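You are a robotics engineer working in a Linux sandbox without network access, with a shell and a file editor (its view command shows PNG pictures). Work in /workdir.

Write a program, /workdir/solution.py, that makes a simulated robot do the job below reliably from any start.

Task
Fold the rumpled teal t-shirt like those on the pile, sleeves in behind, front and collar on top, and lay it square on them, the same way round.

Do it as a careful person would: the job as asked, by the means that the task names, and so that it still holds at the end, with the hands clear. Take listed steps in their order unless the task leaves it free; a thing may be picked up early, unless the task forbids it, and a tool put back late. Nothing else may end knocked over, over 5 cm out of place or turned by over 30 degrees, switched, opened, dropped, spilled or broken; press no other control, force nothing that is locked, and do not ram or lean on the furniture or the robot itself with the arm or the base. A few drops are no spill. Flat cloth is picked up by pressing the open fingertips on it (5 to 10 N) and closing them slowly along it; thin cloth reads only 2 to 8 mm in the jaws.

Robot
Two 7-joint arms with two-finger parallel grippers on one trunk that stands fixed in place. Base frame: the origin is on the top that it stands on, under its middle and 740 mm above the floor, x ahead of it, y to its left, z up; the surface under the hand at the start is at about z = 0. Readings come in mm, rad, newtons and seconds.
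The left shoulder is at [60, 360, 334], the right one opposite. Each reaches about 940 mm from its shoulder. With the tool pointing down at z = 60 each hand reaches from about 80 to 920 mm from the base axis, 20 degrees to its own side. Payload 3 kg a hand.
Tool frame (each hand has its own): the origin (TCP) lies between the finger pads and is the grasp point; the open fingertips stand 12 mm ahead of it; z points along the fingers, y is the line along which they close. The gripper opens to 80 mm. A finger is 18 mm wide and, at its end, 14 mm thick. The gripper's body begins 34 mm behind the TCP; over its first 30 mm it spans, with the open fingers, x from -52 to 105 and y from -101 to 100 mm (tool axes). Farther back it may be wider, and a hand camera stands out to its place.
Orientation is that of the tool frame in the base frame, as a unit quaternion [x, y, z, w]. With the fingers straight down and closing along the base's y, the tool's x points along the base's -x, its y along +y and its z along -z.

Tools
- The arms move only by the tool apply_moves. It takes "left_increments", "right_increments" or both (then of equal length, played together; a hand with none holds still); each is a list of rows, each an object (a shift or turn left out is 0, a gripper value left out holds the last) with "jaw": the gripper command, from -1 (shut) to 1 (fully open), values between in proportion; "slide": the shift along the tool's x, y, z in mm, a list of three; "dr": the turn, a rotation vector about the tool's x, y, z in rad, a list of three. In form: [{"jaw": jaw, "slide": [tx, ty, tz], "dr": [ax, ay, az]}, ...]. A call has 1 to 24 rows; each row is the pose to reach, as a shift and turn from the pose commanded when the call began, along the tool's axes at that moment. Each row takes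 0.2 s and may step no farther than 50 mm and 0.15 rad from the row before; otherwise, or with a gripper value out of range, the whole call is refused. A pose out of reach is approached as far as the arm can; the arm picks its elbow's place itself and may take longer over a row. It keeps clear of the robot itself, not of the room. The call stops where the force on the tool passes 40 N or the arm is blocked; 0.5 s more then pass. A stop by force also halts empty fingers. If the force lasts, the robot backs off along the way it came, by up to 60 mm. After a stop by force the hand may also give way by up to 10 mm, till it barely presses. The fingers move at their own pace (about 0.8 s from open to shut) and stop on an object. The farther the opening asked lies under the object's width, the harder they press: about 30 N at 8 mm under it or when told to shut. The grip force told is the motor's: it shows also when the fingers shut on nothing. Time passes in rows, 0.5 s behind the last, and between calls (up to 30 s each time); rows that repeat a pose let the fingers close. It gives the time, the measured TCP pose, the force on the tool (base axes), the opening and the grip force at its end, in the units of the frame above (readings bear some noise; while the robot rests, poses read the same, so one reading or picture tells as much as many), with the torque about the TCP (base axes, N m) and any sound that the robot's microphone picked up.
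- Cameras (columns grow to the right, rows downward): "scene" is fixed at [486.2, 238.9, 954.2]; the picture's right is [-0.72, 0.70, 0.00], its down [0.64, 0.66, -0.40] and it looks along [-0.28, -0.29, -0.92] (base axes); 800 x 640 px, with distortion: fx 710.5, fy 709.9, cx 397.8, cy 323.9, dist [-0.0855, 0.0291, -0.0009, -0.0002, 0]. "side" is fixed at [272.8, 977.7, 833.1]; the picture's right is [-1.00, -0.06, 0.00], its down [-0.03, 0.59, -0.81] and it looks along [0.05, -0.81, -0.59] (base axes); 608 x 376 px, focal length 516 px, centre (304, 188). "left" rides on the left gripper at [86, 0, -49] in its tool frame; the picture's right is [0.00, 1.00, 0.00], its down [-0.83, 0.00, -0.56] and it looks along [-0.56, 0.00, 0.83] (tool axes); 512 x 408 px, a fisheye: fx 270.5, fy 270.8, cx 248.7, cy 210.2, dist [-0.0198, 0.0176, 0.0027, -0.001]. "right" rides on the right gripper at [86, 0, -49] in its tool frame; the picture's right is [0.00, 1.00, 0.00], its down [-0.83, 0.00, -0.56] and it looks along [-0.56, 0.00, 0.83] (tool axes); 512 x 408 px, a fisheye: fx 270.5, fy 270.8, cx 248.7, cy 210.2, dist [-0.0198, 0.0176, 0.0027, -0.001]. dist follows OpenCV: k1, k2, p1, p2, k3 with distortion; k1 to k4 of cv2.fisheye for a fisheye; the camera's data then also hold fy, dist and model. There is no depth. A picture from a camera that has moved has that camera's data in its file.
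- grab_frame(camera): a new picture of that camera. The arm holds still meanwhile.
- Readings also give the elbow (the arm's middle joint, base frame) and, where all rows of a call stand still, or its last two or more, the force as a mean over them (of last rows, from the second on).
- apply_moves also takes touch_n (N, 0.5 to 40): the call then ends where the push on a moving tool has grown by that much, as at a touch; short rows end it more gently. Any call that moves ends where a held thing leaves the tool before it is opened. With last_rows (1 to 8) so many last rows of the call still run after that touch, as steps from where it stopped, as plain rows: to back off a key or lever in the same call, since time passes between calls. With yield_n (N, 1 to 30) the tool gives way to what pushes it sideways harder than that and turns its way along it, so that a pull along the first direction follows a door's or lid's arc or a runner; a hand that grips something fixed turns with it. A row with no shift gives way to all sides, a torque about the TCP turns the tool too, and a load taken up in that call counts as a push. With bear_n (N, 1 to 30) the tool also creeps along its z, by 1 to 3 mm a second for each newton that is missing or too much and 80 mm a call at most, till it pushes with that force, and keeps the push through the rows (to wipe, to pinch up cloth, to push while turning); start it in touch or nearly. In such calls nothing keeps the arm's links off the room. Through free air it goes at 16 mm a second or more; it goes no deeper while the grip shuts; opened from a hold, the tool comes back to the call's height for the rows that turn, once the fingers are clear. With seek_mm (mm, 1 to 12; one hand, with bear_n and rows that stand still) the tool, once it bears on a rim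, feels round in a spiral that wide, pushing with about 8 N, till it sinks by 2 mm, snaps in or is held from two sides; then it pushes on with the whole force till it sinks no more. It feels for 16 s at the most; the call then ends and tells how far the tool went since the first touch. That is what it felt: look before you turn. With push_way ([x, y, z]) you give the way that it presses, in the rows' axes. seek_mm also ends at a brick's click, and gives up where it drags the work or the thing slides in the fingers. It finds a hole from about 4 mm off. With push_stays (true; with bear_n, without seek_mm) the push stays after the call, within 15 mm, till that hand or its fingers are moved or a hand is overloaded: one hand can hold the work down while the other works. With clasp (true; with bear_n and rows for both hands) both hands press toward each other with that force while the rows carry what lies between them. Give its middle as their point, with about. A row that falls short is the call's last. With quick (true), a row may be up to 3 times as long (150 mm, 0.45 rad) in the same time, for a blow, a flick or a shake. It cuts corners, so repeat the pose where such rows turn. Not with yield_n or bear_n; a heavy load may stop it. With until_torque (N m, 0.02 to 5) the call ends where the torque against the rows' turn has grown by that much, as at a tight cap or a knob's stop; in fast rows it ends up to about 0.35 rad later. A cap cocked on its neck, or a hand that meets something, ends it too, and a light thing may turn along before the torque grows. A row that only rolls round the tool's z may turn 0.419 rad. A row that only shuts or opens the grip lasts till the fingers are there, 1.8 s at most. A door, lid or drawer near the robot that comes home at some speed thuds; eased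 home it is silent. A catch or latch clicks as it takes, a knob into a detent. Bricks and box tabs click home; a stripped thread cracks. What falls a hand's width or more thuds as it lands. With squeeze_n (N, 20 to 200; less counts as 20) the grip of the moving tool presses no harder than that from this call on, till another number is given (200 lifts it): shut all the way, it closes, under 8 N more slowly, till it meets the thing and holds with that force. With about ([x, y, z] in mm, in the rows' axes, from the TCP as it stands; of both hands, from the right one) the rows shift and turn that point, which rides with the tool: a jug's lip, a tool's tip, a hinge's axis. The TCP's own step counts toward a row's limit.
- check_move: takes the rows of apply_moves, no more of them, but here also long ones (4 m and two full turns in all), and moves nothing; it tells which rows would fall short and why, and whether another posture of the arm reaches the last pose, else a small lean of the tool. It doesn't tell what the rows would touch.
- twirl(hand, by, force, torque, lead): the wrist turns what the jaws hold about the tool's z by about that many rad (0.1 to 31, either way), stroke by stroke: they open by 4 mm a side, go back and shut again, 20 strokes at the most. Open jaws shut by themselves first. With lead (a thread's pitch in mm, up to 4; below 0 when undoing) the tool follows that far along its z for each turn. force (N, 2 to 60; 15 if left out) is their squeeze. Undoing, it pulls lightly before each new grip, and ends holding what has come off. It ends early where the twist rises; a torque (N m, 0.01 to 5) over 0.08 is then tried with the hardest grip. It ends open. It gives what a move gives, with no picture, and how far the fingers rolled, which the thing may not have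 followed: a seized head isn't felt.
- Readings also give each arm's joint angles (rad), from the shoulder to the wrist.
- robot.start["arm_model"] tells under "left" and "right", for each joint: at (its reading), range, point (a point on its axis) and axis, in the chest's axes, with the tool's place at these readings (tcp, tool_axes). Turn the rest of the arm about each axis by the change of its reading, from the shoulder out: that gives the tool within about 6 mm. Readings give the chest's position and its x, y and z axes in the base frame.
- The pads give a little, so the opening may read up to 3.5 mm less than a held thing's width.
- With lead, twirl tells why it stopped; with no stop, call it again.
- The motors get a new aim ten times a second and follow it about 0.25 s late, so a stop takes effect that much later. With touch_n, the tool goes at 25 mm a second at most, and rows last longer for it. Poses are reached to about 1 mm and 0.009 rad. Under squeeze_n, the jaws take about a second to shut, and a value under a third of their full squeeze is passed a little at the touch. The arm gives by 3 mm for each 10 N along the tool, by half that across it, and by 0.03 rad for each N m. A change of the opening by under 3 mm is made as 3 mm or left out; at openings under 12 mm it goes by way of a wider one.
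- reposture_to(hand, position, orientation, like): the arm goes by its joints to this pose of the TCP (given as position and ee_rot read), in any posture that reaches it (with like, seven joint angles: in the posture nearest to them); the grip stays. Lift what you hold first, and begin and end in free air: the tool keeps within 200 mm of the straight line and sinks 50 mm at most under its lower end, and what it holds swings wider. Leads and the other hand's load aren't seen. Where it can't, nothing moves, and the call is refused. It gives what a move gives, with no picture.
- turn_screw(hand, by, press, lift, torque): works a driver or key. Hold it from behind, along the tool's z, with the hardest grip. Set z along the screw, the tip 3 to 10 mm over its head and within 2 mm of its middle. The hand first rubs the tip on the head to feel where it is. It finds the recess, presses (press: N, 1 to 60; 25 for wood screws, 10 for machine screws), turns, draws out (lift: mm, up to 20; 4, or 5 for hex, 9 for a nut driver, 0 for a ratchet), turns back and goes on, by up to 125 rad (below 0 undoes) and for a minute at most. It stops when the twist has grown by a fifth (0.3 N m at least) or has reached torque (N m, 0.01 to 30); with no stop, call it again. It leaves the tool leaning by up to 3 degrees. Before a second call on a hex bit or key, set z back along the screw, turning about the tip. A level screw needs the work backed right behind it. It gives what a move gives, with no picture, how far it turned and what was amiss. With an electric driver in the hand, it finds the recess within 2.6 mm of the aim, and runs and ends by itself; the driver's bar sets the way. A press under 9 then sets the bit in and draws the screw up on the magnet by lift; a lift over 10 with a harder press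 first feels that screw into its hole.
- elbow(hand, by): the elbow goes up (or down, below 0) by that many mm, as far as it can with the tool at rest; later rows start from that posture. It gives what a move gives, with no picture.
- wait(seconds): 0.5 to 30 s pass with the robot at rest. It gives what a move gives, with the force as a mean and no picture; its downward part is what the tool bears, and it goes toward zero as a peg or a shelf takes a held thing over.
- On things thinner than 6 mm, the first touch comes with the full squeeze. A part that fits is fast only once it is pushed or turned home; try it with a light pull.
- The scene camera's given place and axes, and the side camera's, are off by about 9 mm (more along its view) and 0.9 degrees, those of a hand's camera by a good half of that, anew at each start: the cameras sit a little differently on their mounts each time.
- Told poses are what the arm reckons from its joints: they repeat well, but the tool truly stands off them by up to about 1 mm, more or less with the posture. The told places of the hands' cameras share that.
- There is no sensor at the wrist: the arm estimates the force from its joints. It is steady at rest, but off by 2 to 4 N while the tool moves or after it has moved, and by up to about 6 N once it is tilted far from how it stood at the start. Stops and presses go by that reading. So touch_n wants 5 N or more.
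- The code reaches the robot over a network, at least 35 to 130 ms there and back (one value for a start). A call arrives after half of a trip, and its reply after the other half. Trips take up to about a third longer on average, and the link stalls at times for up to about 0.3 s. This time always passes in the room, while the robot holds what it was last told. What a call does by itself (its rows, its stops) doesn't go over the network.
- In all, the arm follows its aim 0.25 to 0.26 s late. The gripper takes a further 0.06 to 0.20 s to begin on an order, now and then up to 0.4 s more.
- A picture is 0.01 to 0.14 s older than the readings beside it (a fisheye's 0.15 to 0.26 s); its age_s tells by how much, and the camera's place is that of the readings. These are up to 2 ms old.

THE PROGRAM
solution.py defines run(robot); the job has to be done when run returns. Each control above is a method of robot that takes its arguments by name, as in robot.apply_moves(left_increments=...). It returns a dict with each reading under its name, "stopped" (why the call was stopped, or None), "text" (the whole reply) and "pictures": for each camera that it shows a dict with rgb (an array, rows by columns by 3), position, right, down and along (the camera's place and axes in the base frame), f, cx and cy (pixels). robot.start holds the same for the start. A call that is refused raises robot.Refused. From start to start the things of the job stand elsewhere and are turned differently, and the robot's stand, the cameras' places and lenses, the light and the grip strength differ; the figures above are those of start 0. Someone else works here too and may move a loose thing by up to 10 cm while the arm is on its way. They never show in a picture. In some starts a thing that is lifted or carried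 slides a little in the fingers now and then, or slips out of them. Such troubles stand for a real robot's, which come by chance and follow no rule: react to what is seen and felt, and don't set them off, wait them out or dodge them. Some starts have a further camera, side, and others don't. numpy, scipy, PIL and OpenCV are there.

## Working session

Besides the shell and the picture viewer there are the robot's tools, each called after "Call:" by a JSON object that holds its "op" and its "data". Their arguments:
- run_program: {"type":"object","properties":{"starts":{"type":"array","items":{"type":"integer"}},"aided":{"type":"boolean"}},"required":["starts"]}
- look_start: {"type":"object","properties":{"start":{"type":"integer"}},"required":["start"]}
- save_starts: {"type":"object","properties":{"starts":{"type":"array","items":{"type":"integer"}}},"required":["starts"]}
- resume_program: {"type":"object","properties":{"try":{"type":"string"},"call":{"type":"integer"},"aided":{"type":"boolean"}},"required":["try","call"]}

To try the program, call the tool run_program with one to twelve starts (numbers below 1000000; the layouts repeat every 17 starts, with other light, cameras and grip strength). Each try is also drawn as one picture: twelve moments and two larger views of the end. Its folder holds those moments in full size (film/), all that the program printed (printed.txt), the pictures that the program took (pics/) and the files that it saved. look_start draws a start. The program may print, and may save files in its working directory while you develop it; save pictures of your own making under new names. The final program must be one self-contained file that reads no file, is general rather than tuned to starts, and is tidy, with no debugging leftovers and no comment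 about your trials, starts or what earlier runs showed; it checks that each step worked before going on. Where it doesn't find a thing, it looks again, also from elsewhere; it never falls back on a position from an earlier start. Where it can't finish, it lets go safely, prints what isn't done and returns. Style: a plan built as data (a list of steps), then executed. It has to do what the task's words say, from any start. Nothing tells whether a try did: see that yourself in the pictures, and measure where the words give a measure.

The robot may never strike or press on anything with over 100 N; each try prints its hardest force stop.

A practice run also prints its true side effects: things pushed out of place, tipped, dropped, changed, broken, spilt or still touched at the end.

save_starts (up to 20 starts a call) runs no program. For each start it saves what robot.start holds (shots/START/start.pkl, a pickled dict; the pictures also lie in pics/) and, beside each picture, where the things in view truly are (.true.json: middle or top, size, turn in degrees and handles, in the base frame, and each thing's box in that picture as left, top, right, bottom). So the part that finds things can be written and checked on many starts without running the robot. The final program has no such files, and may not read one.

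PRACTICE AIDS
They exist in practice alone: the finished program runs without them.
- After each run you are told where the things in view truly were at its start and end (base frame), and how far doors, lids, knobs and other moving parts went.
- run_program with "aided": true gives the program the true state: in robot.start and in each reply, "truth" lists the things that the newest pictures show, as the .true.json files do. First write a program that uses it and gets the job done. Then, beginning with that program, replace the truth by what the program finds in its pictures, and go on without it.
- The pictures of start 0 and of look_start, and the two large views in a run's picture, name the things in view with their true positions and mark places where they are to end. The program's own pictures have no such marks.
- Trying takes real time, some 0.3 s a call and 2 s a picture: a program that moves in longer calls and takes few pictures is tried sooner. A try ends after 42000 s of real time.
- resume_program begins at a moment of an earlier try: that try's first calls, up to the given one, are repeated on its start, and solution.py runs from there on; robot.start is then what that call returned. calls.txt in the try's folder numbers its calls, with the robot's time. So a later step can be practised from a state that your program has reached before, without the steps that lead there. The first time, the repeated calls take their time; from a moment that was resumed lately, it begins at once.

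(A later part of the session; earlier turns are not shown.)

```bash
cd /workdir && cat src/2_vision.py src/3_shapes.py
```

```text
# ---------------------------------------------------------------- pictures

CELL = 2.
GRID = np.stack(np.meshgrid(np.arange(80, 720, CELL), np.arange(-720, 560, CELL), indexing='ij'), -1)


def cells(points):
    """Where points of the table lie in a map of it, as (rows, columns)."""
    return np.moveaxis((np.asarray(points) - GRID[0, 0]) / CELL, -1, 0)


def read_map(chart, points):
    return ndimage.map_coordinates(chart.astype(np.float32), cells(points), order=1, mode='nearest')


def disc(radius):
    width = 2 * int(radius / CELL) + 1
    return cv2.getStructuringElement(cv2.MORPH_ELLIPSE, (width, width))


def grown(mask, by):
    change = cv2.dilate if by > 0 else cv2.erode
    return change(mask.astype(np.uint8), disc(abs(by))) > 0


def pieces(mask, least_area):
    """The connected parts of a map with their holes filled, largest first."""
    labels, count = ndimage.label(mask)
    areas = np.bincount(labels.ravel(), minlength=count + 1)[1:] * CELL ** 2
    return [ndimage.binary_fill_holes(labels == i + 1) for i in np.argsort(-areas) if areas[i] >= least_area]


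def outline(mask):
    """The border of a map's largest part, counterclockwise and evenly spaced."""
    found, _ = cv2.findContours(mask.astype(np.uint8), cv2.RETR_EXTERNAL, cv2.CHAIN_APPROX_NONE)
    border = max(found, key=len)[:, 0, ::-1] * CELL + GRID[0, 0]
    if cv2.contourArea(border.astype(np.float32), oriented=True) < 0:
        border = border[::-1]
    return spaced(ndimage.gaussian_filter1d(border, 1, axis=0, mode='wrap'), CELL)


def spaced(polygon, step):
    ring = np.vstack([polygon, polygon[:1]])
    run = np.r_[0, np.cumsum(size(np.diff(ring, axis=0)))]
    return np.stack([np.interp(np.arange(0, run[-1], step), run, column) for column in ring.T], -1)


class View:
    """A picture from a hand's fisheye camera, which can be laid out on a level plane."""

    def __init__(self, picture, hand, opening, mount):
        self.picture, self.hand, self.opening = picture, hand, opening
        self.set_mount(mount)
        light = np.log(cv2.GaussianBlur(picture['rgb'].astype(np.float32), (0, 0), 0.7) + 3)
        self.grey = light.mean(-1)
        tints = np.diff(light, axis=-1)
        bench = GRID[50:220:3, 160:500:3]
        samples = self.sample(tints, bench, 0)[self.sees(bench, 0)]
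        if len(samples) < 50:
            samples = tints.reshape(-1, 2)
        wood = np.median(samples[samples[:, 0] < np.percentile(samples[:, 0], 10) + 0.2], axis=0)
        self.green, self.blue = np.moveaxis(tints - wood, -1, 0)

    def set_mount(self, mount):
        """Corrects the camera's told place by a shift and a turn in its own axes."""
        told = np.array([self.picture[axis] for axis in ('right', 'down', 'along')], float)
        self.position = np.array(self.picture['position'], float) + mount[:3] @ told
        self.axes = Rotation.from_rotvec(mount[3:] @ told).apply(told)

    def rays(self, points, z):
        places = np.concatenate([points, np.full(points.shape[:-1] + (1,), float(z))], -1)
        return places - self.position

    def pixels(self, points, z):
        x, y, depth = np.moveaxis(self.rays(points, z) @ self.axes.T, -1, 0)
        off_axis = np.hypot(x, y) + 1e-9
        angle = np.minimum(np.arctan2(off_axis, depth), 1.4)
        bent = angle * (1 + sum(k * angle ** (2 * i + 2) for i, k in enumerate(self.picture['dist'])))
        return (self.picture['cx'] + self.picture['f'] * x / off_axis * bent,
                self.picture['cy'] + self.picture['fy'] * y / off_axis * bent, angle)

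    def sample(self, image, points, z):
        column, row, _ = self.pixels(points, z)
        return cv2.remap(image, column.astype(np.float32), row.astype(np.float32), cv2.INTER_LINEAR)

    def sees(self, points, z):
        """Which points lie in the picture and are not behind the hand's own fingers."""
        column, row, angle = self.pixels(points, z)
        height, width = self.grey.shape
        x, y, depth = np.moveaxis(self.rays(points, z) @ self.axes.T, -1, 0)
        between_fingers = np.abs(x) < (self.opening / 2 - 12) / 105 * depth
        return ((column > 3) & (column < width - 4) & (row > 3) & (row < height - 4) & (angle < 1.05)
                & ((y < 0.25 * depth) | (between_fingers & (y < 0.6 * depth))))

    def colours(self, z):
        """Maps of where it shows teal cloth and where bare wood, on the plane at height z."""
        seen = self.sees(GRID, z)
        green, blue = self.sample(self.green, GRID, z), self.sample(self.blue, GRID, z)
        return seen & (green > 0.29) & (blue > 0.1) & (blue < 0.62), seen & (green < 0.27) & (blue < 0.2)


def teal_map(views, z):
    """Where the views agree on teal cloth at height z."""
    teal, wood = np.any([view.colours(z) for view in views], axis=0)
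    return grown(grown(teal & ~wood, -2), 2)


def grain(view, points, blur):
    """The table's grain as a view shows it, where that is usable, and how it changes with the mount."""
    wood = (np.abs(view.sample(view.green, points, 0)) < 0.1) & (np.abs(view.sample(view.blue, points, 0)) < 0.14)
    usable = ndimage.binary_erosion(ndimage.binary_closing(wood) & view.sees(points, 0), iterations=3).astype(np.float32)

    def smooth(chart, width):
        return cv2.GaussianBlur(chart * usable, (0, 0), width) / (cv2.GaussianBlur(usable, (0, 0), width) + 1e-4)

    grey = view.sample(view.grey, points, 0)
    band = smooth(grey, blur) - smooth(grey, 2.5 * blur)
    band /= np.sqrt(smooth(band ** 2, 12) + 1e-5)
    rays = view.rays(points, 0)
    slope = np.stack(np.gradient(band, points[1, 0, 0] - points[0, 0, 0]), -1)
    pull = np.concatenate([slope, -(slope * rays[..., :2]).sum(-1, keepdims=True) / rays[..., 2:]], -1)
    change = -np.concatenate([pull @ view.axes.T, np.cross(rays, pull) @ view.axes.T], -1)
    return band, ndimage.binary_erosion(usable, iterations=2) * (-rays[..., 2] / size(rays)) ** 2, change


def calibrate(views, far_edge):
    """The hand cameras' errors of mounting, from how the table's grain matches between views."""
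    points = np.stack(np.meshgrid(np.arange(140, far_edge - 15, 3.), np.arange(-420, 440, 3.), indexing='ij'), -1)
    mounts, stiffness = np.zeros(12), np.diag(np.tile(np.repeat([1 / 3.5 ** 2, 1 / 0.007 ** 2], 3), 2))
    first = [6 * HANDS.index(view.hand) for view in views]
    for blur in (4, 4, 3, 3, 2, 2, 1.5, 1.5, 1, 1, 1):
        maps = [grain(view, points, blur) for view in views]
        normal, pull = stiffness.copy(), stiffness @ mounts
        for i, (band_a, weight_a, change_a) in enumerate(maps):
            for j, (band_b, weight_b, change_b) in enumerate(maps[:i]):
                both = weight_a * weight_b > 0
                miss = (band_a - band_b)[both]
                rows = np.zeros((len(miss), 12))
                rows[:, first[i]:first[i] + 6] += change_a[both]
                rows[:, first[j]:first[j] + 6] -= change_b[both]
                weighted = rows.T * ((weight_a * weight_b)[both] / (1 + miss ** 2) / (4 * blur ** 2))
                normal += weighted @ rows
                pull += weighted @ miss
        mounts -= 1.5 * np.linalg.solve(normal, pull)
        for view, k in zip(views, first):
            view.set_mount(mounts[k:k + 6])
    return dict(zip(HANDS, mounts.reshape(2, 6)))


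def table_edges(views):
    """The x of the table's far edge and the y of its right edge: where the wood gives way to the floor."""
    paler = []
    for view in views:
        bare = view.sees(GRID, 0) & (view.sample(view.green, GRID, 0) < 0.25)
        paler.append(np.ma.array(view.sample(view.blue, GRID, 0), mask=~bare))
    paler = np.ma.median(np.ma.stack(paler), axis=0)

    def step(profile, places, least):
        rise = ndimage.gaussian_filter1d(np.interp(np.arange(len(places)), *np.ma.nonzero(profile + 9),
                                                   profile.compressed()), 3, order=1) * (np.abs(places) > least)
        return places[rise.argmax()] if rise.max() > 0.005 else places[-1]

    xs, ys = GRID[:, 0, 0], GRID[0, :, 1]
    far = step(np.ma.median(paler[:, np.abs(ys) < 350], axis=1), xs, 450)
    right = step(np.ma.median(paler[(xs > 250) & (xs < far - 10)][:, ys < 0], axis=0)[::-1], ys[ys < 0][::-1], 300)
    return far, right


# ---------------------------------------------------------------- shapes

def straight(xs, ys, slack=3.):
    """Offset and slope of the line that most of the points follow."""
    good = np.isfinite(ys)
    xs, ys = xs[good], ys[good]
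    if len(xs) < 4:
        raise Trouble('an edge of the cloth is out of sight')
    slopes = np.tan(np.radians(np.arange(-25, 25.1, 0.5)))
    offsets = ys - slopes[:, None] * xs
    cost = np.minimum(np.abs(offsets[:, :, None] - offsets[:, None, :]), slack).sum(-1)
    row, column = np.unravel_index(cost.argmin(), cost.shape)
    near = np.abs(offsets[row] - offsets[row, column]) < slack
    return np.polyfit(xs[near], ys[near], 1)[::-1] if near.sum() > 2 else (offsets[row, column], slopes[row])


class Shape:
    """A piece of cloth seen from above."""

    def __init__(self, mask):
        self.mask, self.border = mask, outline(mask)
        self.area, self.centre = mask.sum() * CELL ** 2, GRID[mask].mean(0)

    def reach(self, frame, axis, sign, places):
        """How far it reaches toward one end of the frame's axis, at places on the other axis."""
        u, v = frame.coords(self.border)
        out, across = (u, v) if axis == 'u' else (v, u)
        near = np.abs(across - np.reshape(places, (-1, 1))) < CELL * 1.5
        far = np.where(near, sign * out, -np.inf).max(-1) + CELL / 2
        return np.where(np.isfinite(far), sign * far, np.nan)

    def side(self, frame, sign, first, last):
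        places = np.linspace(first, last, 40)
        return straight(places, self.reach(frame, 'v', sign, places))

    def end(self, frame, sign, v, half_width=8):
        """The u of one of its ends, about a given v."""
        found = self.reach(frame, 'u', sign, np.linspace(v - half_width, v + half_width, 9))
        if not np.isfinite(found).any():
            raise Trouble('an end of the cloth is not where it should be')
        return np.nanmedian(found)

    def squared(self, frame, first, last):
        """The frame moved onto the line midway between the two sides, and the width between them."""
        for _ in range(2):
            left, right = self.side(frame, 1, first, last), self.side(frame, -1, first, last)
            frame = frame.moved(0, (left[0] + right[0]) / 2, np.degrees(np.arctan((left[1] + right[1]) / 2)))
        return frame, left[0] - right[0] + (left[1] - right[1]) * (first + last) / 2


def print_map(views, shape, z):
    """Where a piece of cloth shows the pale print of the shirt's front."""
    shares = [np.ma.array(view.sample(view.green, GRID, z) < 0.27, mask=~view.sees(GRID, z)) for view in views]
    return (np.ma.mean(np.ma.stack(shares), axis=0).filled(0) >= 0.5) & grown(shape.mask, -8)


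class Pile:
    """The folded shirts. The frame lies in their middle, with u from the collar to the fold."""
    TOP = 42

    def __init__(self, views):
        choices = []
        for mask in pieces(grown(grown(ndimage.binary_fill_holes(teal_map(views, self.TOP - 10)), -14), 14), 25000):
            shape = Shape(mask)
            centre, sides, degrees = cv2.minAreaRect(shape.border.astype(np.float32))
            pale = print_map(views, shape, self.TOP - 4)
            if pale.sum() * CELL ** 2 > 400 and max(sides) < 290 and shape.area > 0.85 * sides[0] * sides[1]:
                frame = Frame(centre, degrees + 90 * (sides[1] > sides[0]))
                frame = frame.moved(turn=180 * (frame.coords(GRID[pale].mean(0))[0] < 0))
                choices.append((shape.centre[1], shape, frame))
        if not choices:
            raise Trouble('the pile is not to be seen')
        _, self.shape, frame = max(choices, key=lambda choice: choice[0])
        frame, self.width = self.shape.squared(frame, -70, 85)
        fold, collar = self.shape.end(frame, 1, 0, 60), frame.coords(self.shape.border)[0].min() - 2 * CELL
        self.length = fold - collar
        self.frame = Frame(frame.point((fold + collar) / 2, 0), wrapped(frame.degrees))

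    def gap(self, points):
        """How far points lie outside the pile."""
        beyond = np.abs(np.stack(self.frame.coords(points), -1)) - [self.length / 2, self.width / 2]
        return size(np.maximum(beyond, 0)) + np.minimum(beyond.max(-1), 0)


def loose_shirt(views, pile, z):
    found = pieces(teal_map(views, z) & (pile.gap(GRID) > 12) & (GRID[..., 1] < pile.frame.origin[1] + 100), 20000)
    if not found:
        raise Trouble('the shirt is not to be seen')
    return Shape(found[0])


def straight_runs(border, slack=3.5):
    """Start and count of the longest straight stretch of a border from each of its points on."""
    twice, runs = np.vstack([border, border]), []
    for start in range(0, len(border), 2):
        count = 20
        while count < len(border) // 2:
            run = twice[start:start + count + 2] - twice[start]
            if np.ptp(run @ left_of(unit(run[-1]))) > slack:
                break
            count += 2
        runs.append((start, count))
    return runs


def find_hem(shape):
    """Where to pinch the hem's two ends, the heading out of the hem, and how much hem lies between.

    The hem is the longest straight edge. Where a part of it is doubled under, its corner is the
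    tip that looks out from beneath the cloth a little farther on.
    """
    border = shape.border
    start, count = max(straight_runs(border), key=lambda run: run[1])
    ring = np.roll(border, -start, axis=0)
    middle = ring[count // 6:count - count // 6]
    frame = Frame(middle.mean(0), heading(middle[-1] - middle[0]) - 90)
    offset, slope = straight(*frame.coords(middle)[::-1])
    frame = frame.moved(offset + CELL / 2, 0, -np.degrees(np.arctan(slope)))
    ends = {hand: shape.side(frame, side, -30, -8)[0] for hand, side in SIDE.items()}
    missing = HEM_LENGTH - (ends['left'] - ends['right'])
    places = {hand: frame.point(-8, ends[hand] - 18 * side) for hand, side in SIDE.items()}
    span = ends['left'] - ends['right'] - 36
    back, on = np.roll(border, 8, axis=0) - border, np.roll(border, -8, axis=0) - border
    bend = wrapped(heading(on.T) - heading(-back.T))
    tips = []
    for hand in HANDS if missing > 35 else ():
        apart = size(border - frame.point(0, ends[hand]))
        tips += [(bend[i], hand, i) for i in np.flatnonzero((apart > 0.5 * missing) & (apart < missing + 15))]
    if tips and max(tips)[0] > 50:
        _, hand, i = max(tips)
        places[hand] = border[i] + 2 * unit(unit(back[i]) + unit(on[i]))
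        span = HEM_LENGTH - 30
    return places, wrapped(frame.degrees), span


def find_chest(views, shape):
    """The frame of a shirt that lies front up, from its printed candle: u runs from the collar to the hem."""
    pale = print_map(views, shape, FLAT)
    candles = pieces(grown(grown(pale, -10), 10), 600)
    if not candles:
        raise Trouble('the front of the shirt is not on top')
    candle = GRID[candles[0]].mean(0)
    frame = Frame(candle, heading(shape.centre - candle))
    u, v = frame.coords(GRID)
    flame = pale & (u < -31) & (u > -65) & (np.abs(v) < 30)
    if flame.sum() * CELL ** 2 > 60:
        frame = Frame(candle, heading(candle - GRID[flame].mean(0)))
    return frame.moved(-CANDLE)
```

```bash
cd /workdir && cat lib.py && cat exp/e4.py && cat mk.sh
```

```text
import numpy as np, cv2, time
from scipy.spatial.transform import Rotation as Rot
HANDS=('left','right')
SHOULDER=dict(left=np.array([60,360,334.]),right=np.array([60,-360,334.]))
def P(xy,z): return np.array([xy[0],xy[1],z],float)
def V(*a): return np.array(a,float)
def unit(v): v=np.array(v,float)[:2]; return v/np.linalg.norm(v)
def perp(v): return np.array([-v[1],v[0]])
def way(deg): return np.array([np.cos(np.radians(deg)),np.sin(np.radians(deg))])
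def angle(v): return np.degrees(np.arctan2(v[1],v[0]))
def J(mm): return mm/40-1
def hand(yaw,lean=(0,0)):
    return Rot.from_rotvec(np.radians([-lean[1],lean[0],0]))*Rot.from_euler('z',yaw,degrees=True)*Rot.from_quat([0,1,0,0])
def wrist_span(h,p,z):
    d=p-SHOULDER[h]; a=z@d
    return np.hypot(a-207,np.sqrt(np.maximum(d@d-a*a,0))-88)
def reachable(h,p,R):
    z=R.as_matrix()[:,2]; sp=wrist_span(h,p,z)
    if 236<=sp<=698: return R
    d=p-SHOULDER[h]; axis=np.cross(z,d); axis/=np.linalg.norm(axis)
    ang=np.radians(np.arange(0,60,0.5))*(1 if sp>698 else -1)
    Z=Rot.from_rotvec(ang[:,None]*axis).apply(z); S=wrist_span(h,p,Z)
    bad=np.maximum(np.maximum(236-S,S-698),0)
    return Rot.from_rotvec(ang[bad.argmin()]*axis)*R
def lift_clear(p,R,floor):
    low=R.apply([[x,y,-34] for x in (-30,30) for y in (-100,100)]+[[105,0,-34]])[:,2].min()
    return P(p,max(p[2],floor+5-low))
def pair(c,z,phi,w,spread=0,back=0,jaw=None):
    """hands w apart about c, facing phi; spread: tops apart (deg); back: tops toward the pair's rear (deg)"""
    f=way(phi); n=perp(f); bk=np.broadcast_to(back,2); sp=np.broadcast_to(spread,2)
    return {h:(P(V(*c[:2])+s*n*w/2,z),hand(phi-90*s,s*n*sp[i]-f*bk[i]),jaw) for i,(h,s) in enumerate((('left',1),('right',-1)))}
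def pair_at(A,B,z,spread=0,back=0,jaw=None,extra=0):
    return pair((A+B)/2,z,angle(A-B)-90,np.linalg.norm(A-B)+extra,spread,back,jaw)
class Fail(Exception): pass
class Rig:
    def __init__(s,robot):
        s.r=robot; s.st=dict(robot.start); s.t0=time.time(); s.f=open('log.txt','w')
        s.jaw={h:(1.0 if s.st[h+'_opening']>70 else (-1.0 if s.st[h+'_opening']<12 else s.st[h+'_opening']/40-1)) for h in HANDS}
    def say(s,*a): print(*a,file=s.f,flush=True)
    def pos(s,h): return np.array(s.st[h+'_position'],float)
    def rot(s,h): return Rot.from_quat(s.st[h+'_ee_rot'])
    def log(s,tag):
        t=f"[{s.st['t']:.1f} r{time.time()-s.t0:.0f}] {tag}"
        for h in HANDS: t+=f" | {h[0]} {np.round(s.pos(h)).astype(int).tolist()} F{np.round(s.st[h+'_ft_force'],1).tolist()} o{s.st[h+'_opening']:.1f}"
        s.say(t,'| q',np.round(s.st['left_joint angles'],1).tolist(),np.round(s.st['right_joint angles'],1).tolist())
    def rows(s,h,poses):
        p0,R0=s.pos(h),s.rot(h)
        return [dict(slide=R0.inv().apply(p-p0).tolist(),dr=(R0.inv()*R).as_rotvec().tolist(),jaw=float(j)) for p,R,j in poses]
    def play(s,tracks,**kw):
        n=len(next(iter(tracks.values())))
        if n>24:
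            s.play({h:t[:24] for h,t in tracks.items()},**kw); k=3 if kw.get('quick') else 1
            off=max(max(np.linalg.norm(t[24][0]-s.pos(h))/49/k,(s.rot(h).inv()*t[24][1]).magnitude()/0.148/k) for h,t in tracks.items())
            return s.play({h:t[23 if off>1 else 24:] for h,t in tracks.items()},**kw)
        o=s.r.apply_moves(**{h+'_increments':s.rows(h,t) for h,t in tracks.items()},**kw); s.st.update(o)
        for h,t in tracks.items(): s.jaw[h]=t[-1][2]
        odd=[l for l in o['text'].split('\n') if not l.startswith(('t:','left_','right_','chest','left joints','right joints'))]
        if odd: s.say('  NOTE',' / '.join(odd)[:400])
        miss=max(np.linalg.norm(s.pos(h)-t[-1][0]) for h,t in tracks.items())
        if miss>12: s.log('  MISS %d'%miss)
        if o['stopped'] or miss>30: raise Fail()
        return o
    def go(s,*wps,step=42,hold=0,**kw):
        """wps: dicts hand -> (pos, rot, jaw), None keeps"""
        H=[h for h in HANDS if any(h in w for w in wps)]
        cur={h:(s.pos(h),s.rot(h),s.jaw[h]) for h in H}; tr={h:[] for h in H}; turn=0.3 if kw.get('quick') else 0.14
        last={h:cur[h][:2] for h in H}
        for wp in wps:
            nx={}
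            for h in H:
                w=list(wp.get(h,()))+[None]*3; c=cur[h]
                nx[h]=(c[0] if w[0] is None else np.array(w[0],float),c[1] if w[1] is None else w[1],c[2] if w[2] is None else w[2])
            def at(h,t):
                c,d=cur[h],nx[h]; p=c[0]+(d[0]-c[0])*t
                R=reachable(h,p,c[1]*Rot.from_rotvec((c[1].inv()*d[1]).as_rotvec()*t))
                return lift_clear(p,R,s.floor),R
            ts=np.linspace(0,1,13); cost=np.zeros(12)
            for h in H:
                ps=[last[h]]+[at(h,t) for t in ts[1:]]
                cost=np.maximum(cost,[max(np.linalg.norm(b[0]-a[0])/step,(a[1].inv()*b[1]).magnitude()/turn) for a,b in zip(ps,ps[1:])])
            cum=np.r_[0,np.cumsum(cost+1e-6)]; n=max(1,int(np.ceil(cum[-1]-0.01)))
            for t in np.interp(np.arange(1,n+1)/n*cum[-1],cum,ts):
                for h in H:
                    p,R=at(h,t); rv=(last[h][1].inv()*R).as_rotvec(); m=np.linalg.norm(rv)
                    if m>turn*1.04: R=last[h][1]*Rot.from_rotvec(rv/m*turn*1.04)
                    tr[h].append((p,R,nx[h][2])); last[h]=(p,R)
            cur=nx
        for h in tr: tr[h]+=[tr[h][-1]]*hold
        return s.play(tr,**kw)
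    floor=0
    def pic(s,c='scene'):
        o=s.r.grab_frame(camera=c)
        if 'truth' in o: s.st['truth']=o['truth']
        return o['pictures'][c]
    def thing(s,name='teal t-shirt'):
        T=s.st['truth']; T=T['things'] if isinstance(T,dict) else T
        return next((t for t in T if t['name']==name),None)
    def shots(s,tag,cams=('side',)):
        for c in cams:
            try:
                s.pic(c); t=s.thing()
                if t: s.shirt=t
            except Exception as e: pass
        s.log(tag); t=getattr(s,'shirt',None)
        if t: s.say('   own',t['own_corners'],'neck',t['neck'],'open',t['lies_open'],'top',t['top_z'])
def shifted(wp,d=(0,0),dz=0,jaw=None):
    return {h:(p+P(d[h] if isinstance(d,dict) else d,dz),R,j if jaw is None else jaw) for h,(p,R,j) in wp.items()}
def here(g,H=HANDS): return {h:(g.pos(h),g.rot(h),g.jaw[h]) for h in H}
def pinch(g,wp,op,slide=(0,0),inward=(0,0),via=(),force=7,tries=3):
    """wp: poses a few mm over touch; slide: TCP shift per mm of half closing"""
    for k in range(tries):
        g.go(*via,shifted(wp,dz=55,jaw=J(op)),shifted(wp,dz=12,jaw=J(op)),shifted(wp,jaw=J(op))); via=(); g.log('over')
        now=here(g,wp); sl=P(slide,0); ops=list(np.linspace(op,13,4)[1:])+[0,0,0]
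        tr={h:[(p,R,J(op))]*5+[(p+sl*(op-max(o,4))/2+R.apply([0.4*(i%2*2-1),0,0]),R,J(o)) for i,o in enumerate(ops)] for h,(p,R,_) in now.items()}
        g.play(tr,bear_n=force); g.log('shut')
        for _ in range(2):
            if max(g.st[h+'_opening'] for h in wp)>14: g.play({h:[(p,R,-1)] for h,(p,R,_) in here(g,wp).items()}); g.log('shut more')
        wp={h:w for h,w in shifted(wp,V(*inward)*8).items() if g.st[h+'_opening']<0.8}
        if not wp: return
        op=max(op,40); force=9; g.go(shifted(here(g,wp),dz=25,jaw=J(op)))
    raise Fail()
def let_go(g,op=44,d=(0,0),up=60):
    n=here(g); g.go(shifted(n,(0.3,0),jaw=J(op)),shifted(n,(0,0.3),jaw=J(op)),shifted(n,(0,0),jaw=J(op)),shifted(n,V(*d)*0.6,4,J(op)),shifted(n,d,12,J(op)),shifted(n,d,up,J(op)))
def look(g,x,y0,y1,tag,via=()):
    a=pair([0,0],0,0,1,-10)
    g.go(*via,dict(left=([x,y0,300],a['left'][1],1),right=([max(x,400),y1,300],a['right'][1],1)),step=90,quick=True,hold=1)
    g.shots(tag,('scene','right','left'))
EDGE=[590,600,560,610,600,600,560,565,590,545,600,555,550,620,570,620,610]
RIGHT=[-520,-515,-610,-420,-505,-530,-490,-430,-510,-485,-520,-455,-495,-615,-470,-490,-520]
PILE=[(388,212,28),(433,261,16),(338,114,-14),(322,339,5),(449,172,0),(402,224,23),(337,130,16),(280,350,5),(342,222,-29),(303,164,-32),(305,182,-27),(402,186,-6),(307,198,-23),(297,157,26),(272,221,26),(388,137,-9),(416,243,26)]
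def ident(T):
    x,y=T['centre'][:2]
    C=[(337,-287),(334,-299),(315,-378),(341,-99),(336,-301),(357,-290),(316,-267),(296,-102),(337,-299),(300,-157),(316,-314),(294,-145),(309,-135),(341,-336),(297,-153),(386,-312),(370,-323)]
    return int(np.argmin([np.hypot(x-a,y-b) for a,b in C]))
def box_gap(p,c,d,half=(114.5,94.5)):
    q=np.abs(np.stack([(p-c)@d,(p-c)@perp(d)],-1))-half
    return np.linalg.norm(np.maximum(q,0),axis=-1)+np.minimum(q.max(-1),0)
def run(robot):
    g=Rig(robot); T=g.thing(); c=np.array(T['own_corners'])[:,:2]; k=ident(T); E=min(EDGE[k],600); YR=RIGHT[k]
    pc=V(*PILE[k][:2]); pphi=PILE[k][2]; pd=way(pphi)
    #        true corner, edge pinch (opening, inset), stack pinch (opening, inset, tilt, slide)
    var={0:(1,(40,12),(50,22,0,0)),1:(0,(30,7),(50,15,6,1)),2:(1,(30,12),(40,32,0,0)),3:(0,(40,2),(60,20,6,1)),6:(1,(30,7),(50,22,0,0)),7:(0,(40,12),(50,15,6,1)),
         9:(1,(40,2),(40,32,0,0)),11:(0,(30,12),(60,20,6,1)),12:(1,(30,18),(40,15,4,0)),13:(1,(30,7),(50,15,6,1)),14:(0,(30,18),(40,15,4,0)),16:(1,(40,12),(60,35,0,0))}
    true_corner,(op,ins),(sop,sins,stilt,sslide)=var[k]; g.say('start',k,var[k])
    edge=pc[1]-114.5*abs(pd[1])-94.5*pd[0]-8
    ang=np.arctan2(*(c[0]-c[1])[::-1])-np.arctan2(264,-41)
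    Rm=np.array([[np.cos(ang),-np.sin(ang)],[np.sin(ang),np.cos(ang)]])
    f=lambda p: c[1]+Rm@(np.array(p,float)-[494,-257])
    try:
        # 1 hem pass
        pl,pr=f([459,-2] if true_corner else [504-ins,-38]),f([494.7-ins,-243]); phi=angle(f([505,-25])-c[1])-90
        a0=pair([0,0],0,phi,1,3); wp=dict(left=(P(pl,19),a0['left'][1],None),right=(P(pr,19),a0['right'][1],None))
        g.go(shifted(wp,dict(left=(0,30),right=(0,-30)),240,J(op)),step=90,quick=True,hold=1); g.shots('above',('left','right'))
        pinch(g,wp,op,inward=-way(phi))
        m=(pl+pr)/2; w=np.linalg.norm(pl-pr)
        g.go(pair(m-[30,0],120,phi,w,6)); g.shots('lifted',('scene','left','right'))
        got=np.linalg.norm(V(*g.shirt['own_corners'][0])-g.pos('left'))<32
        w=272 if got else (w if true_corner else w+10); g.say('true corner',got)
        yn=min(edge-25,90); xr=E-22; cx=xr-w/2; yh=max(yn-415,-440,YR+25)
        g.go(pair([cx,(m[1]+yn)/2-30],450,45,w,15),pair([cx,yn+30],440,90,w,15)); g.shots('hang')
        g.go(pair([cx,(yn+30+yh)/2],235,90,w,15,(-10,0)),pair([cx,yh],26,90,w,12,(-20 if yh<-370 else -10,-10))); g.shots('laid')
        let_go(g,44,(0,-15),100)
        look(g,E-150,yn+20,yh-30,'flat',[pair([cx+20,yh+130],250,45,w+60,10)])
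        # 2 flip by the far fold line
        N=V(*g.shirt['neck'][:2]); C=V(*g.shirt['own_corners'][1][:2]); a=unit(N-C); a=unit(N-(C+perp(a)*150)); n=-perp(a); L=(N-C)@a+10; N=N+a*10
        A=N-a*45+n*90; B=N-a*390+n*94; ww=np.linalg.norm(A-B); mm=(A+B)/2; ph=angle(A-B)-90; g.say('frame',N,a,L)
        pinch(g,pair_at(A,B,19,-4),36,inward=-n)
        xh=min(E-258,345); xn=max(E-340,205); a2=unit([xn-xh,340]); n2=-perp(a2)
        for yA in np.arange(0,-260,-5.):
            A2=V(xn,yA); top=A2+a2*45+n2*np.linspace(-10,230,13)[:,None]-a2*np.interp(np.linspace(-10,230,13),[-10,50,140,240],[12,0,0,25])[:,None]
            gap=box_gap(top,pc,pd).min()
            if gap>=95 or (gap>=25 and yA-385*a2[1]<YR+20): break
        B2=A2-a2*ww; m2=(A2+B2)/2; p2=angle(a2)-90; g.say('strip',A2,B2,gap); out=m2+n2*((E-10-m2[0])/n2[0]-30)
        g.go(pair(mm-n*70,170,ph,ww+4,-4),pair(mm-n*140,360,ph,ww+4,-4),pair(out,345,p2,ww+4,-4),step=38,hold=1); g.shots('up')
        g.go(pair(out-n2*15,240,p2,ww+4,-4),pair(m2+n2*75,85,p2,ww+4,-4),pair(m2+n2*14,22,p2,ww+4,-6,(12,0)),step=30); g.shots('lowered')
        let_go(g,50,-n2*6)
        look(g,E-170,yA+80,B2[1]-50,'flipped')
        # 3 far side over
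        o=np.array(g.shirt['own_corners'])[:,:2]; N=A2+a2*45+n2*94; a,n=a2,n2
        cuff=unit(-a*95-n*35); cn=perp(cuff); S=o[3]+cuff*35-cn*ins; H=o[0]+a*22-n*ins
        while S[0]>EDGE[k]-22: S-=n*3
        while H[0]>EDGE[k]-18: H-=n*3
        r=pair([0,0],0,p2,1,-4); wp=dict(left=(P(S,19),r['left'][1],None),right=(P(H,19),r['right'][1],None))
        pinch(g,wp,op,inward=-n)
        rad={h:(p[:2]-N)@n-94 for h,(p,_,_) in wp.items()}; g.say('radii',rad)
        def arc(t,hz):
            q=pair([0,0],0,p2,1,-4,-22*t)
            return {h:(P(wp[h][0][:2]-n*(rad[h]*2-8)*(1-np.cos(np.pi*t))/2,18+hz+(rad[h]*0.75)*np.sin(np.pi*t)),q[h][1],None) for h in wp}
        g.go(*[arc(t,16*t**0.5) for t in (0.2,0.35,0.5,0.65,0.8,1.0)],step=30); g.shots('over2')
        let_go(g,44,-n*15)
        look(g,E-200,yA+80,B2[1]-50,'strip')
        # 4 collar half over
        N=V(*g.shirt['neck'][:2])+a*10; N=N+n*((A2-N)@n+94); hp=angle(a); W=156
        m4=N-a*(10+ins); near=box_gap(m4+a*100+n*V(-90,0,90)[:,None],pc,pd).min()<0
        pinch(g,pair(m4,21,hp,W,14,3 if near else -2),op,inward=-a,via=[pair([420,-120],260,45,330,12),pair(m4,150,hp,220,14)])
        R4=208-ins; F=m4-a*R4
        drag=np.clip((-270-(F-a*R4)[1])/a[1],0,R4+gap-25+10); g.say('drag',drag); F2=F+a*drag
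        ws=[pair(m4+a*min(drag,30)*0.3,90,hp,W+2,17)]
        up=lambda t,r=1: pair(F2+a*R4*np.cos(np.radians(t))*r,25+(R4-8)*np.sin(np.radians(t))*r,hp,W+2,17,-np.interp(t,[90,180],[0,15]))
        ws+=[up(t) for t in (60,85)]
        g.go(*ws,step=34); g.shots('raised')
        g.go(up(110,0.92),up(135,0.92),up(160,0.95),pair(F2-a*(R4-10),36,hp,W+2,17,-15),step=30); g.shots('folded')
        let_go(g,44,-a*20,110)
        O=F2-a*208
        look(g,E-200,F2[1]+120,O[1]-130,'packet',[pair(O+[20,30],230,50,280,12)])
        # 5 carry by the open end
        o=np.array(g.shirt['own_corners'])[:,:2]; Nn=V(*g.shirt['neck'][:2]); ue=min(((o[:2]-F2)@a).mean(),(Nn-F2)@a); g.say('ends',(o[:2]-F2)@a,(Nn-F2)@a)
        m5=F2+a*(ue+sins)
        pinch(g,pair(m5,24,hp,W,14,-stilt),sop,slide=a*sslide,inward=a,via=[pair(m5+[20,30],220,50,280,12),pair(m5,150,hp,200,14)],force=8)
        crest=(Nn-F2)@a-ue; Lp=-ue-sins-(sop/2 if sslide else 0)
        g.go(pair(m5+a*60,130,hp,W+2,17),pair(m5+a*150,300,hp,W+2,17),pair([450,pc[1]-120],310,(hp+pphi)/2,W+2,17),pair(pc+pd*125,300,pphi,W+2,14),step=34,hold=1); g.shots('carry',('side','scene','left','right'))
        g.floor=66; end=pc+pd*(105-Lp+12)
        g.go(pair(pc+pd*120,42+Lp-5,pphi,W+2,14),pair(pc+pd*40,42+Lp*0.8,pphi,W+2,14),pair(end+pd*30,115,pphi,W+2,14),pair(end,78,pphi,W+2,14),step=25); g.shots('placed',('side','scene'))
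        let_go(g,50,(0,0),70); g.floor=0
        g.go(pair(pc+pd*60,220,pphi,200,10))
        look(g,max(pc[0],380),pc[1]+170,pc[1]-230,'end'); g.shots('end2')
        g.say(g.shirt)
    except Fail:
        g.shots('FAILED',('left','right','scene','side'))
#!/bin/bash
cat lib.py exp/$1.py > solution.py
```

```bash
cd /workdir && cat vt.py t_flat.py t_hem.py t_cal.py fake.py view.py; cat exp/s1.py; ls runs | tail -40; cat kin.py | head -80
```

```text
import glob,json,re,ast,cv2,numpy as np,time,sys
for f in sorted(glob.glob('src/[123]*.py')): exec(open(f).read())
from mont import mont
np.set_printoptions(precision=1,suppress=True,linewidth=200)
def loadv(f,opening=80,mounts=None):
    c=json.load(open(f[:-4]+'.json')); c['rgb']=cv2.imread(f)[...,::-1].copy(); h='left' if 'left' in f else 'right'
    return View(c,h,opening,mounts[h] if mounts else np.zeros(6))
def pics(d,h): return sorted(glob.glob(f'{d}/pics/*_{h}.png'))
def truth(k):
    th={}
    for f in glob.glob(f'shots/{k%17}/pics/*.true.json'):
        for t in json.load(open(f))['things']: th[t['name']]=t
    return th
def show(im): return np.ascontiguousarray(im[::-1,::-1])
def colour(views,z=2):
    acc=0;w=1e-6
    for v in views:
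        s=v.sees(GRID,z)*(-v.rays(GRID,z)[...,2]/size(v.rays(GRID,z)))**4; acc=acc+v.sample(v.picture['rgb'],GRID,z)[...,::-1]*s[...,None]; w=w+s
    return (acc/w[...,None]).astype(np.uint8)
def dot(im,p,col=(0,0,255),r=2):
    for q in np.atleast_2d(p):
        a,b=cells(q); cv2.circle(im,(int(round(b)),int(round(a))),r,col,-1)
from vt import *
for k in (0,13,16,1,3,11,14):
    d=f'runs/006_start{k}'; L,R=pics(d,'left'),pics(d,'right')
    vs=[loadv(f,o) for P in (L,R) for f,o in ((P[0],80),(P[1],30),(P[3],80),(P[6],80))]; E=table_edges(vs); m=calibrate(vs,E[0]); E=table_edges(vs)
    log=open(d+'/log.txt').read().split('\n')
    v=[loadv(P[3],80,m) for P in (L,R)]
    s=Shape(pieces(teal_map(v,3)&(GRID[...,1]<100),20000)[0])
    l=[log[j+1] for j,x in enumerate(log) if '] flat |' in x][0]; own=np.array(ast.literal_eval(l.split('own')[1].split('neck')[0].strip())); neck=np.array(ast.literal_eval(l.split('neck')[1].split('open')[0].strip()))
    F=find_chest(v,s); print(k,round(F.degrees,1),'neck',np.array(F.coords(neck[:2])),'own',np.array(F.coords(own[:,:2])).T.round().tolist(),'sides',np.array(s.side(F,1,250,370))@[1,310],np.array(s.side(F,-1,250,370))@[1,310],'hem',s.end(F,1,60),s.end(F,1,-60))
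for d in sorted(glob.glob('runs/007_*')):
    k=int(d.split('start')[1]); vs=[loadv(f) for h in HANDS for f in pics(d,h)]; m=calibrate(vs,table_edges(vs)[0])
    T=truth(k); t=T['folded teal t-shirt']; p=Pile(vs); c=np.array(T['teal t-shirt']['own_corners'])[:,:2]; F=Frame(c[1],heading(c[0]-c[1])-heading(np.array([-41,264])))
    print(k,'pile',np.array(p.frame.coords(np.array(t['centre'][:2]))),round(p.frame.degrees-(t['yaw']-90),1),round(p.length),round(p.width),end=' ')
    for w in (vs,[vs[3],vs[7]]):
        pl,phi,span=find_hem(loose_shirt(w,p,3)); print('hem',*[np.array(F.coords(pl[h]))+[494,-257] for h in HANDS],round(phi-F.degrees,1),round(span),end=' ')
    print()
from vt import *
ims=[]
for d in sorted(glob.glob('runs/007_*')):
    k=int(d.split('start')[1]); vs=[loadv(f) for h in HANDS for f in pics(d,h)]; m=calibrate(vs,table_edges(vs)[0])
    T=truth(k); t=T['folded teal t-shirt'] if 'folded teal t-shirt' in T else None
    p=Pile(vs); s=loose_shirt(vs,p,2); t0=time.time(); pl,phi,span=find_hem(s); t0=time.time()-t0
    c=np.array(T['teal t-shirt']['own_corners'])[:,:2]; F=Frame(c[1],heading(c[0]-c[1])-heading(np.array([-41,264])))
    print(k,'pile',np.array(p.frame.coords(np.array(t['centre'][:2]))),round(p.frame.degrees-(t['yaw']-90),1),round(p.length),round(p.width),'hem',*[np.array(F.coords(pl[h]))+[494,-257] for h in HANDS],round(phi-F.degrees,1),round(span),round(t0,1))
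    b=colour(vs); dot(b,s.border,(0,255,255),0); dot(b,p.shape.border,(0,255,255),0); dot(b,list(pl.values())); ims.append(show(b)[40:300,60:620])
cv2.imwrite('tmp/a.png',mont(ims,3))
from vt import *
ims=[]
for d in sorted(glob.glob('runs/007_*')):
    k=int(d.split('start')[1]); vs=[loadv(f) for h in HANDS for f in pics(d,h)]
    e0=table_edges(vs); t=time.time(); a=colour(vs); m=calibrate(vs,e0[0]); t=time.time()-t
    print(k,e0,table_edges(vs),round(t,1),*[np.r_[m[h][:3],np.degrees(m[h][3:])*10] for h in HANDS])
    if k in (19,26,31): b=colour(vs); dot(b,[c[:2] for c in truth(k)['teal t-shirt']['own_corners']],r=1); dot(b,outline(pieces(teal_map(vs,2),9000)[0]),(0,255,255),0); ims+=[show(a),show(b)]
cv2.imwrite('tmp/a.png',mont([cv2.resize(i,None,fx=1.5,fy=1.5) for i in ims],2))
"""Kinematic stand-in for the robot: checks row limits, reach and clearances; the cloth is not simulated."""
import pickle,json,glob,sys,numpy as np,importlib.util
from kin import *
class Fake:
    class Refused(Exception): pass
    def __init__(s,k,hook=None):
        s.start=pickle.load(open(f'shots/{k}/start.pkl','rb')); th={}
        for f in glob.glob(f'shots/{k}/pics/*.true.json'):
            for t in json.load(open(f))['things']: th[t['name']]=t
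        s.start['truth']=list(th.values()); s.st=dict(s.start); s.hook=hook; s.n=0; s.worst=[]
        s.q={h:np.array(s.st[h+'_joint angles']) for h in ('left','right')}
    def apply_moves(s,**kw):
        s.n+=1; H=[h for h in ('left','right') if h+'_increments' in kw]; n=len(kw[H[0]+'_increments']); assert n<=24
        base={h:(np.array(s.st[h+'_position']),Rot.from_quat(s.st[h+'_ee_rot'])) for h in H}; last=dict(base); w=[0,0,1e9,1e9,1e9]; lim=3 if kw.get('quick') else 1
        for i in range(n):
            for h in H:
                r=kw[h+'_increments'][i]; p=base[h][0]+base[h][1].apply(r['slide']); R=base[h][1]*Rot.from_rotvec(r['dr'])
                assert np.linalg.norm(p-last[h][0])<=50*lim,('step',s.n,i); 
                rv=(last[h][1].inv()*R).as_rotvec(); assert np.linalg.norm(rv)<=0.15*lim or (np.hypot(*rv[:2])<1e-3 and abs(rv[2])<0.419),('turn',s.n,i)
                last[h]=(p,R); s.q[h],e,a=ik(h,s.q[h],p,R); w[h=='right']=max(w[h=='right'],e+200*a)
                w[4]=min(w[4],(p+R.apply([[x,y,-34] for x in (-30,30) for y in (-100,100)]+[[105,0,-34],[-52,0,-34]]))[:,2].min())
                if 'jaw' in r: s.st[h+'_opening']=max(4.,(r['jaw']+1)*40)
            sp={h:spheres(h,s.q[h]) for h in s.q}; w[2]=min(w[2],gap(sp['left'],sp['right'])[0])
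            w[3]=min([w[3]]+[gap(sp[h][sp[h][:,4]>=3],sp[h][sp[h][:,4]==0])[0] for h in sp])
        for h in H: s.st[h+'_position']=list(last[h][0]); s.st[h+'_ee_rot']=list(last[h][1].as_quat()); s.st[h+'_joint angles']=list(s.q[h])
        s.st['t']+=0.2*n+0.6; s.st['text']='t: 0'
        if max(w[:2])>3 or w[2]<15 or w[3]<5 or w[4]<8: s.worst.append((s.n,np.round(w).tolist(),[np.round(s.st[h+'_position']).tolist() for h in H]))
        if s.hook: s.hook(s)
        return dict(s.st)
    def grab_frame(s,camera): return dict(s.st)
import sys,glob,os
from mont import *; from geo import *
# usage: view.py out cols width spec...   spec = rundir:cam:idx[:t]  (idx list into that cam's pictures; t = top view)
out,cols,w=sys.argv[1],int(sys.argv[2]),int(sys.argv[3]); ims=[];lab=[]
for sp in sys.argv[4:]:
    a=sp.split(':')
    for d in sorted(glob.glob('runs/'+a[0])):
        fs=sorted(glob.glob(d+f'/pics/*_{a[1]}.png'))
        idx=range(len(fs)) if a[2]=='*' else [int(i) for i in a[2].split(',')]
        for i in idx:
            if i>=len(fs) or -i>len(fs): continue
            c,im=load(fs[i])
            if len(a)>3 and a[3]:
                box=[float(v) for v in a[4].split(',')] if len(a)>4 else [100,640,-480,260]
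                s=(box[3]-box[2])/w
                im=grid(top(c,im,float(a[3][1:] or 5),*box,s),box[1],box[3],s)
            ims.append(im);lab.append(os.path.basename(d)+' '+os.path.basename(fs[i])[:-4])
cv2.imwrite('tmp/'+out+'.png',mont(ims,cols,w,lab))
def run(robot):
    g=Rig(robot)
    g.go(dict(left=([340,210,340],hand(0),1),right=([360,-230,340],hand(0),1)),step=90,quick=True,hold=2); g.shots('A',('left','right'))
    g.go(dict(left=([430,330,280],hand(-45,(0,-5)),1),right=([430,-200,230],hand(45,(0,5)),1)),step=90,quick=True,hold=2); g.shots('C',('left','right'))
    g.go(dict(left=([420,60,300],hand(-90,(0,-10)),1),right=([420,-400,300],hand(90,(0,10)),1)),step=90,quick=True,hold=2); g.shots('B',('left','right'))
    g.say(g.st['truth'])
004_start14
004_start2
004_start3
004_start4
004_start5
004_start6
004_start7
004_start9
005_start0
005_start1
005_start12
005_start14
005_start2
005_start3
005_start7
005_start9
006_start0
006_start1
006_start11
006_start12
006_start13
006_start14
006_start16
006_start2
006_start3
006_start6
006_start7
006_start9
007_start19
007_start20
007_start21
007_start22
007_start24
007_start25
007_start26
007_start27
007_start29
007_start30
007_start31
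007_start32
import numpy as np, pickle
from scipy.spatial.transform import Rotation as Rot
S=pickle.load(open('shots/0/start.pkl','rb')); AM=S['arm_model']; CH=np.array([0,0,334.])
def fk(h,q):
    m=AM[h]; R=np.eye(3); t=np.zeros(3); pts=[];ax=[]
    for i in range(7):
        p=R@np.array(m['point'][i])+t; a=R@np.array(m['axis'][i]); a/=np.linalg.norm(a)
        pts.append(p+CH); ax.append(a)
        Q=Rot.from_rotvec(a*(q[i]-m['at'][i])).as_matrix(); R=Q@R; t=Q@(t-p)+p
    return R@np.array(m['tcp'])+t+CH, R@np.array(m['tool_axes']).T, np.array(pts), np.array(ax)
def ik(h,q,p,Rg,pull=0.02,it=25):
    q=np.array(q,float); lo,hi=np.array(AM[h]['range']).T; Rg=Rg.as_matrix()
    for k in range(it):
        t,R,pts,ax=fk(h,q); e=np.r_[(p-t)/1000,0.3*Rot.from_matrix(Rg@R.T).as_rotvec()]
        if k>2 and np.abs(e).max()<2e-4: break
        Jm=np.vstack([np.cross(ax,t-pts).T/1000,0.3*ax.T]); free=np.ones(7,bool)
        for _ in range(3):
            Jf=Jm*free; Pi=Jf.T@np.linalg.inv(Jf@Jf.T+1e-4*np.eye(6)); dq=Pi@e
            if k<2: dq+=(np.diag(free*1.)-Pi@Jf)@(pull*np.array([0,0,-q[2],0,-q[4],0,0]))
            b=((q+dq>hi)|(q+dq<lo))&free
            if not b.any(): break
            free&=~b
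        q=np.clip(q+dq*min(1,0.3/max(np.abs(dq).max(),1e-9)),lo,hi)
    t,R,_,_=fk(h,q)
    return q,np.linalg.norm(p-t),Rot.from_matrix(Rg@R.T).magnitude()
def spheres(h,q):
    t,R,p,ax=fk(h,q); out=[]
    def seg(a,b,r,name,n=5):
        for s in np.linspace(0,1,n): out.append((*(a+(b-a)*s),r,name))
    seg(p[0]*[1,1,0]+[0,0,30],p[0],80,0); seg(p[1]-ax[1]*60,p[1]+ax[1]*60,62,0,3)
    seg(p[0],p[2],65,1); seg(p[3]-ax[3]*50,p[3]+ax[3]*50,58,1,3)
    w=p[4]; d=ax[4]*np.sign(ax[4]@(w-p[3])); seg(w-d*384,w-d*230,58,2,4)
    seg(w-d*230,w+ax[5]*60,45,2,6); seg(w-ax[5]*10,w+ax[5]*70,52,2,3)
    z=R[:,2]; seg(t-z*265,t-z*110,48,3)
    for x in (-25,5):
        seg(t-z*62+R[:,1]*75+R[:,0]*x,t-z*62-R[:,1]*75+R[:,0]*x,28,4,7)
    seg(t-z*110+R[:,0]*30,t-z*52+R[:,0]*90,18,4,4); seg(t,t-z*30,14,5,2)
    return np.array(out)
def gap(a,b):
    d=np.linalg.norm(a[:,None,:3]-b[None,:,:3],axis=2)-a[:,None,3]-b[None,:,3]
    i,j=np.unravel_index(d.argmin(),d.shape); return d[i,j],int(a[i,4]),int(b[j,4])
def follow(wps,q=None,show=True,step=30):
    """wps: list of (left,right) with each (pos,rot,...)"""
    q=dict(q or dict(left=[0.1,0.1,0,2.0,0,1.0,-1.4],right=[0.1,0.1,0,2.0,0,1.0,-1.4])); H=('left','right')
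    cur={h:(fk(h,q[h])[0],Rot.from_matrix(fk(h,q[h])[1])) for h in H}; res=[]
    for w in wps:
        n=max(max(int(np.linalg.norm(w[i][0]-cur[h][0])/step),int((cur[h][1].inv()*w[i][1]).magnitude()/0.15)) for i,h in enumerate(H))+1
        err={h:0 for h in H}; g=(1e9,0,0); own=1e9
        for k in range(1,n+1):
            for i,h in enumerate(H):
                p=cur[h][0]+(w[i][0]-cur[h][0])*k/n; R=cur[h][1]*Rot.from_rotvec((cur[h][1].inv()*w[i][1]).as_rotvec()*k/n)
                q[h],e,a=ik(h,q[h],p,R); err[h]=max(err[h],e+a*200)
            sp={h:spheres(h,q[h]) for h in H}; g=min(g,gap(sp['left'],sp['right']))
            own=min([own]+[gap(sp[h][sp[h][:,4]>=3],sp[h][sp[h][:,4]==0])[0] for h in H])
        cur={h:(w[i][0],w[i][1]) for i,h in enumerate(H)}; res.append((err['left'],err['right'],g[0],own))
        if show: print(np.round(w[0][0]),np.round(w[1][0]),'err %.0f %.0f gap %.0f (%d,%d) own %.0f'%(err['left'],err['right'],*g,own),np.round(q['left'],1),np.round(q['right'],1))
    return q,np.array(res)
```

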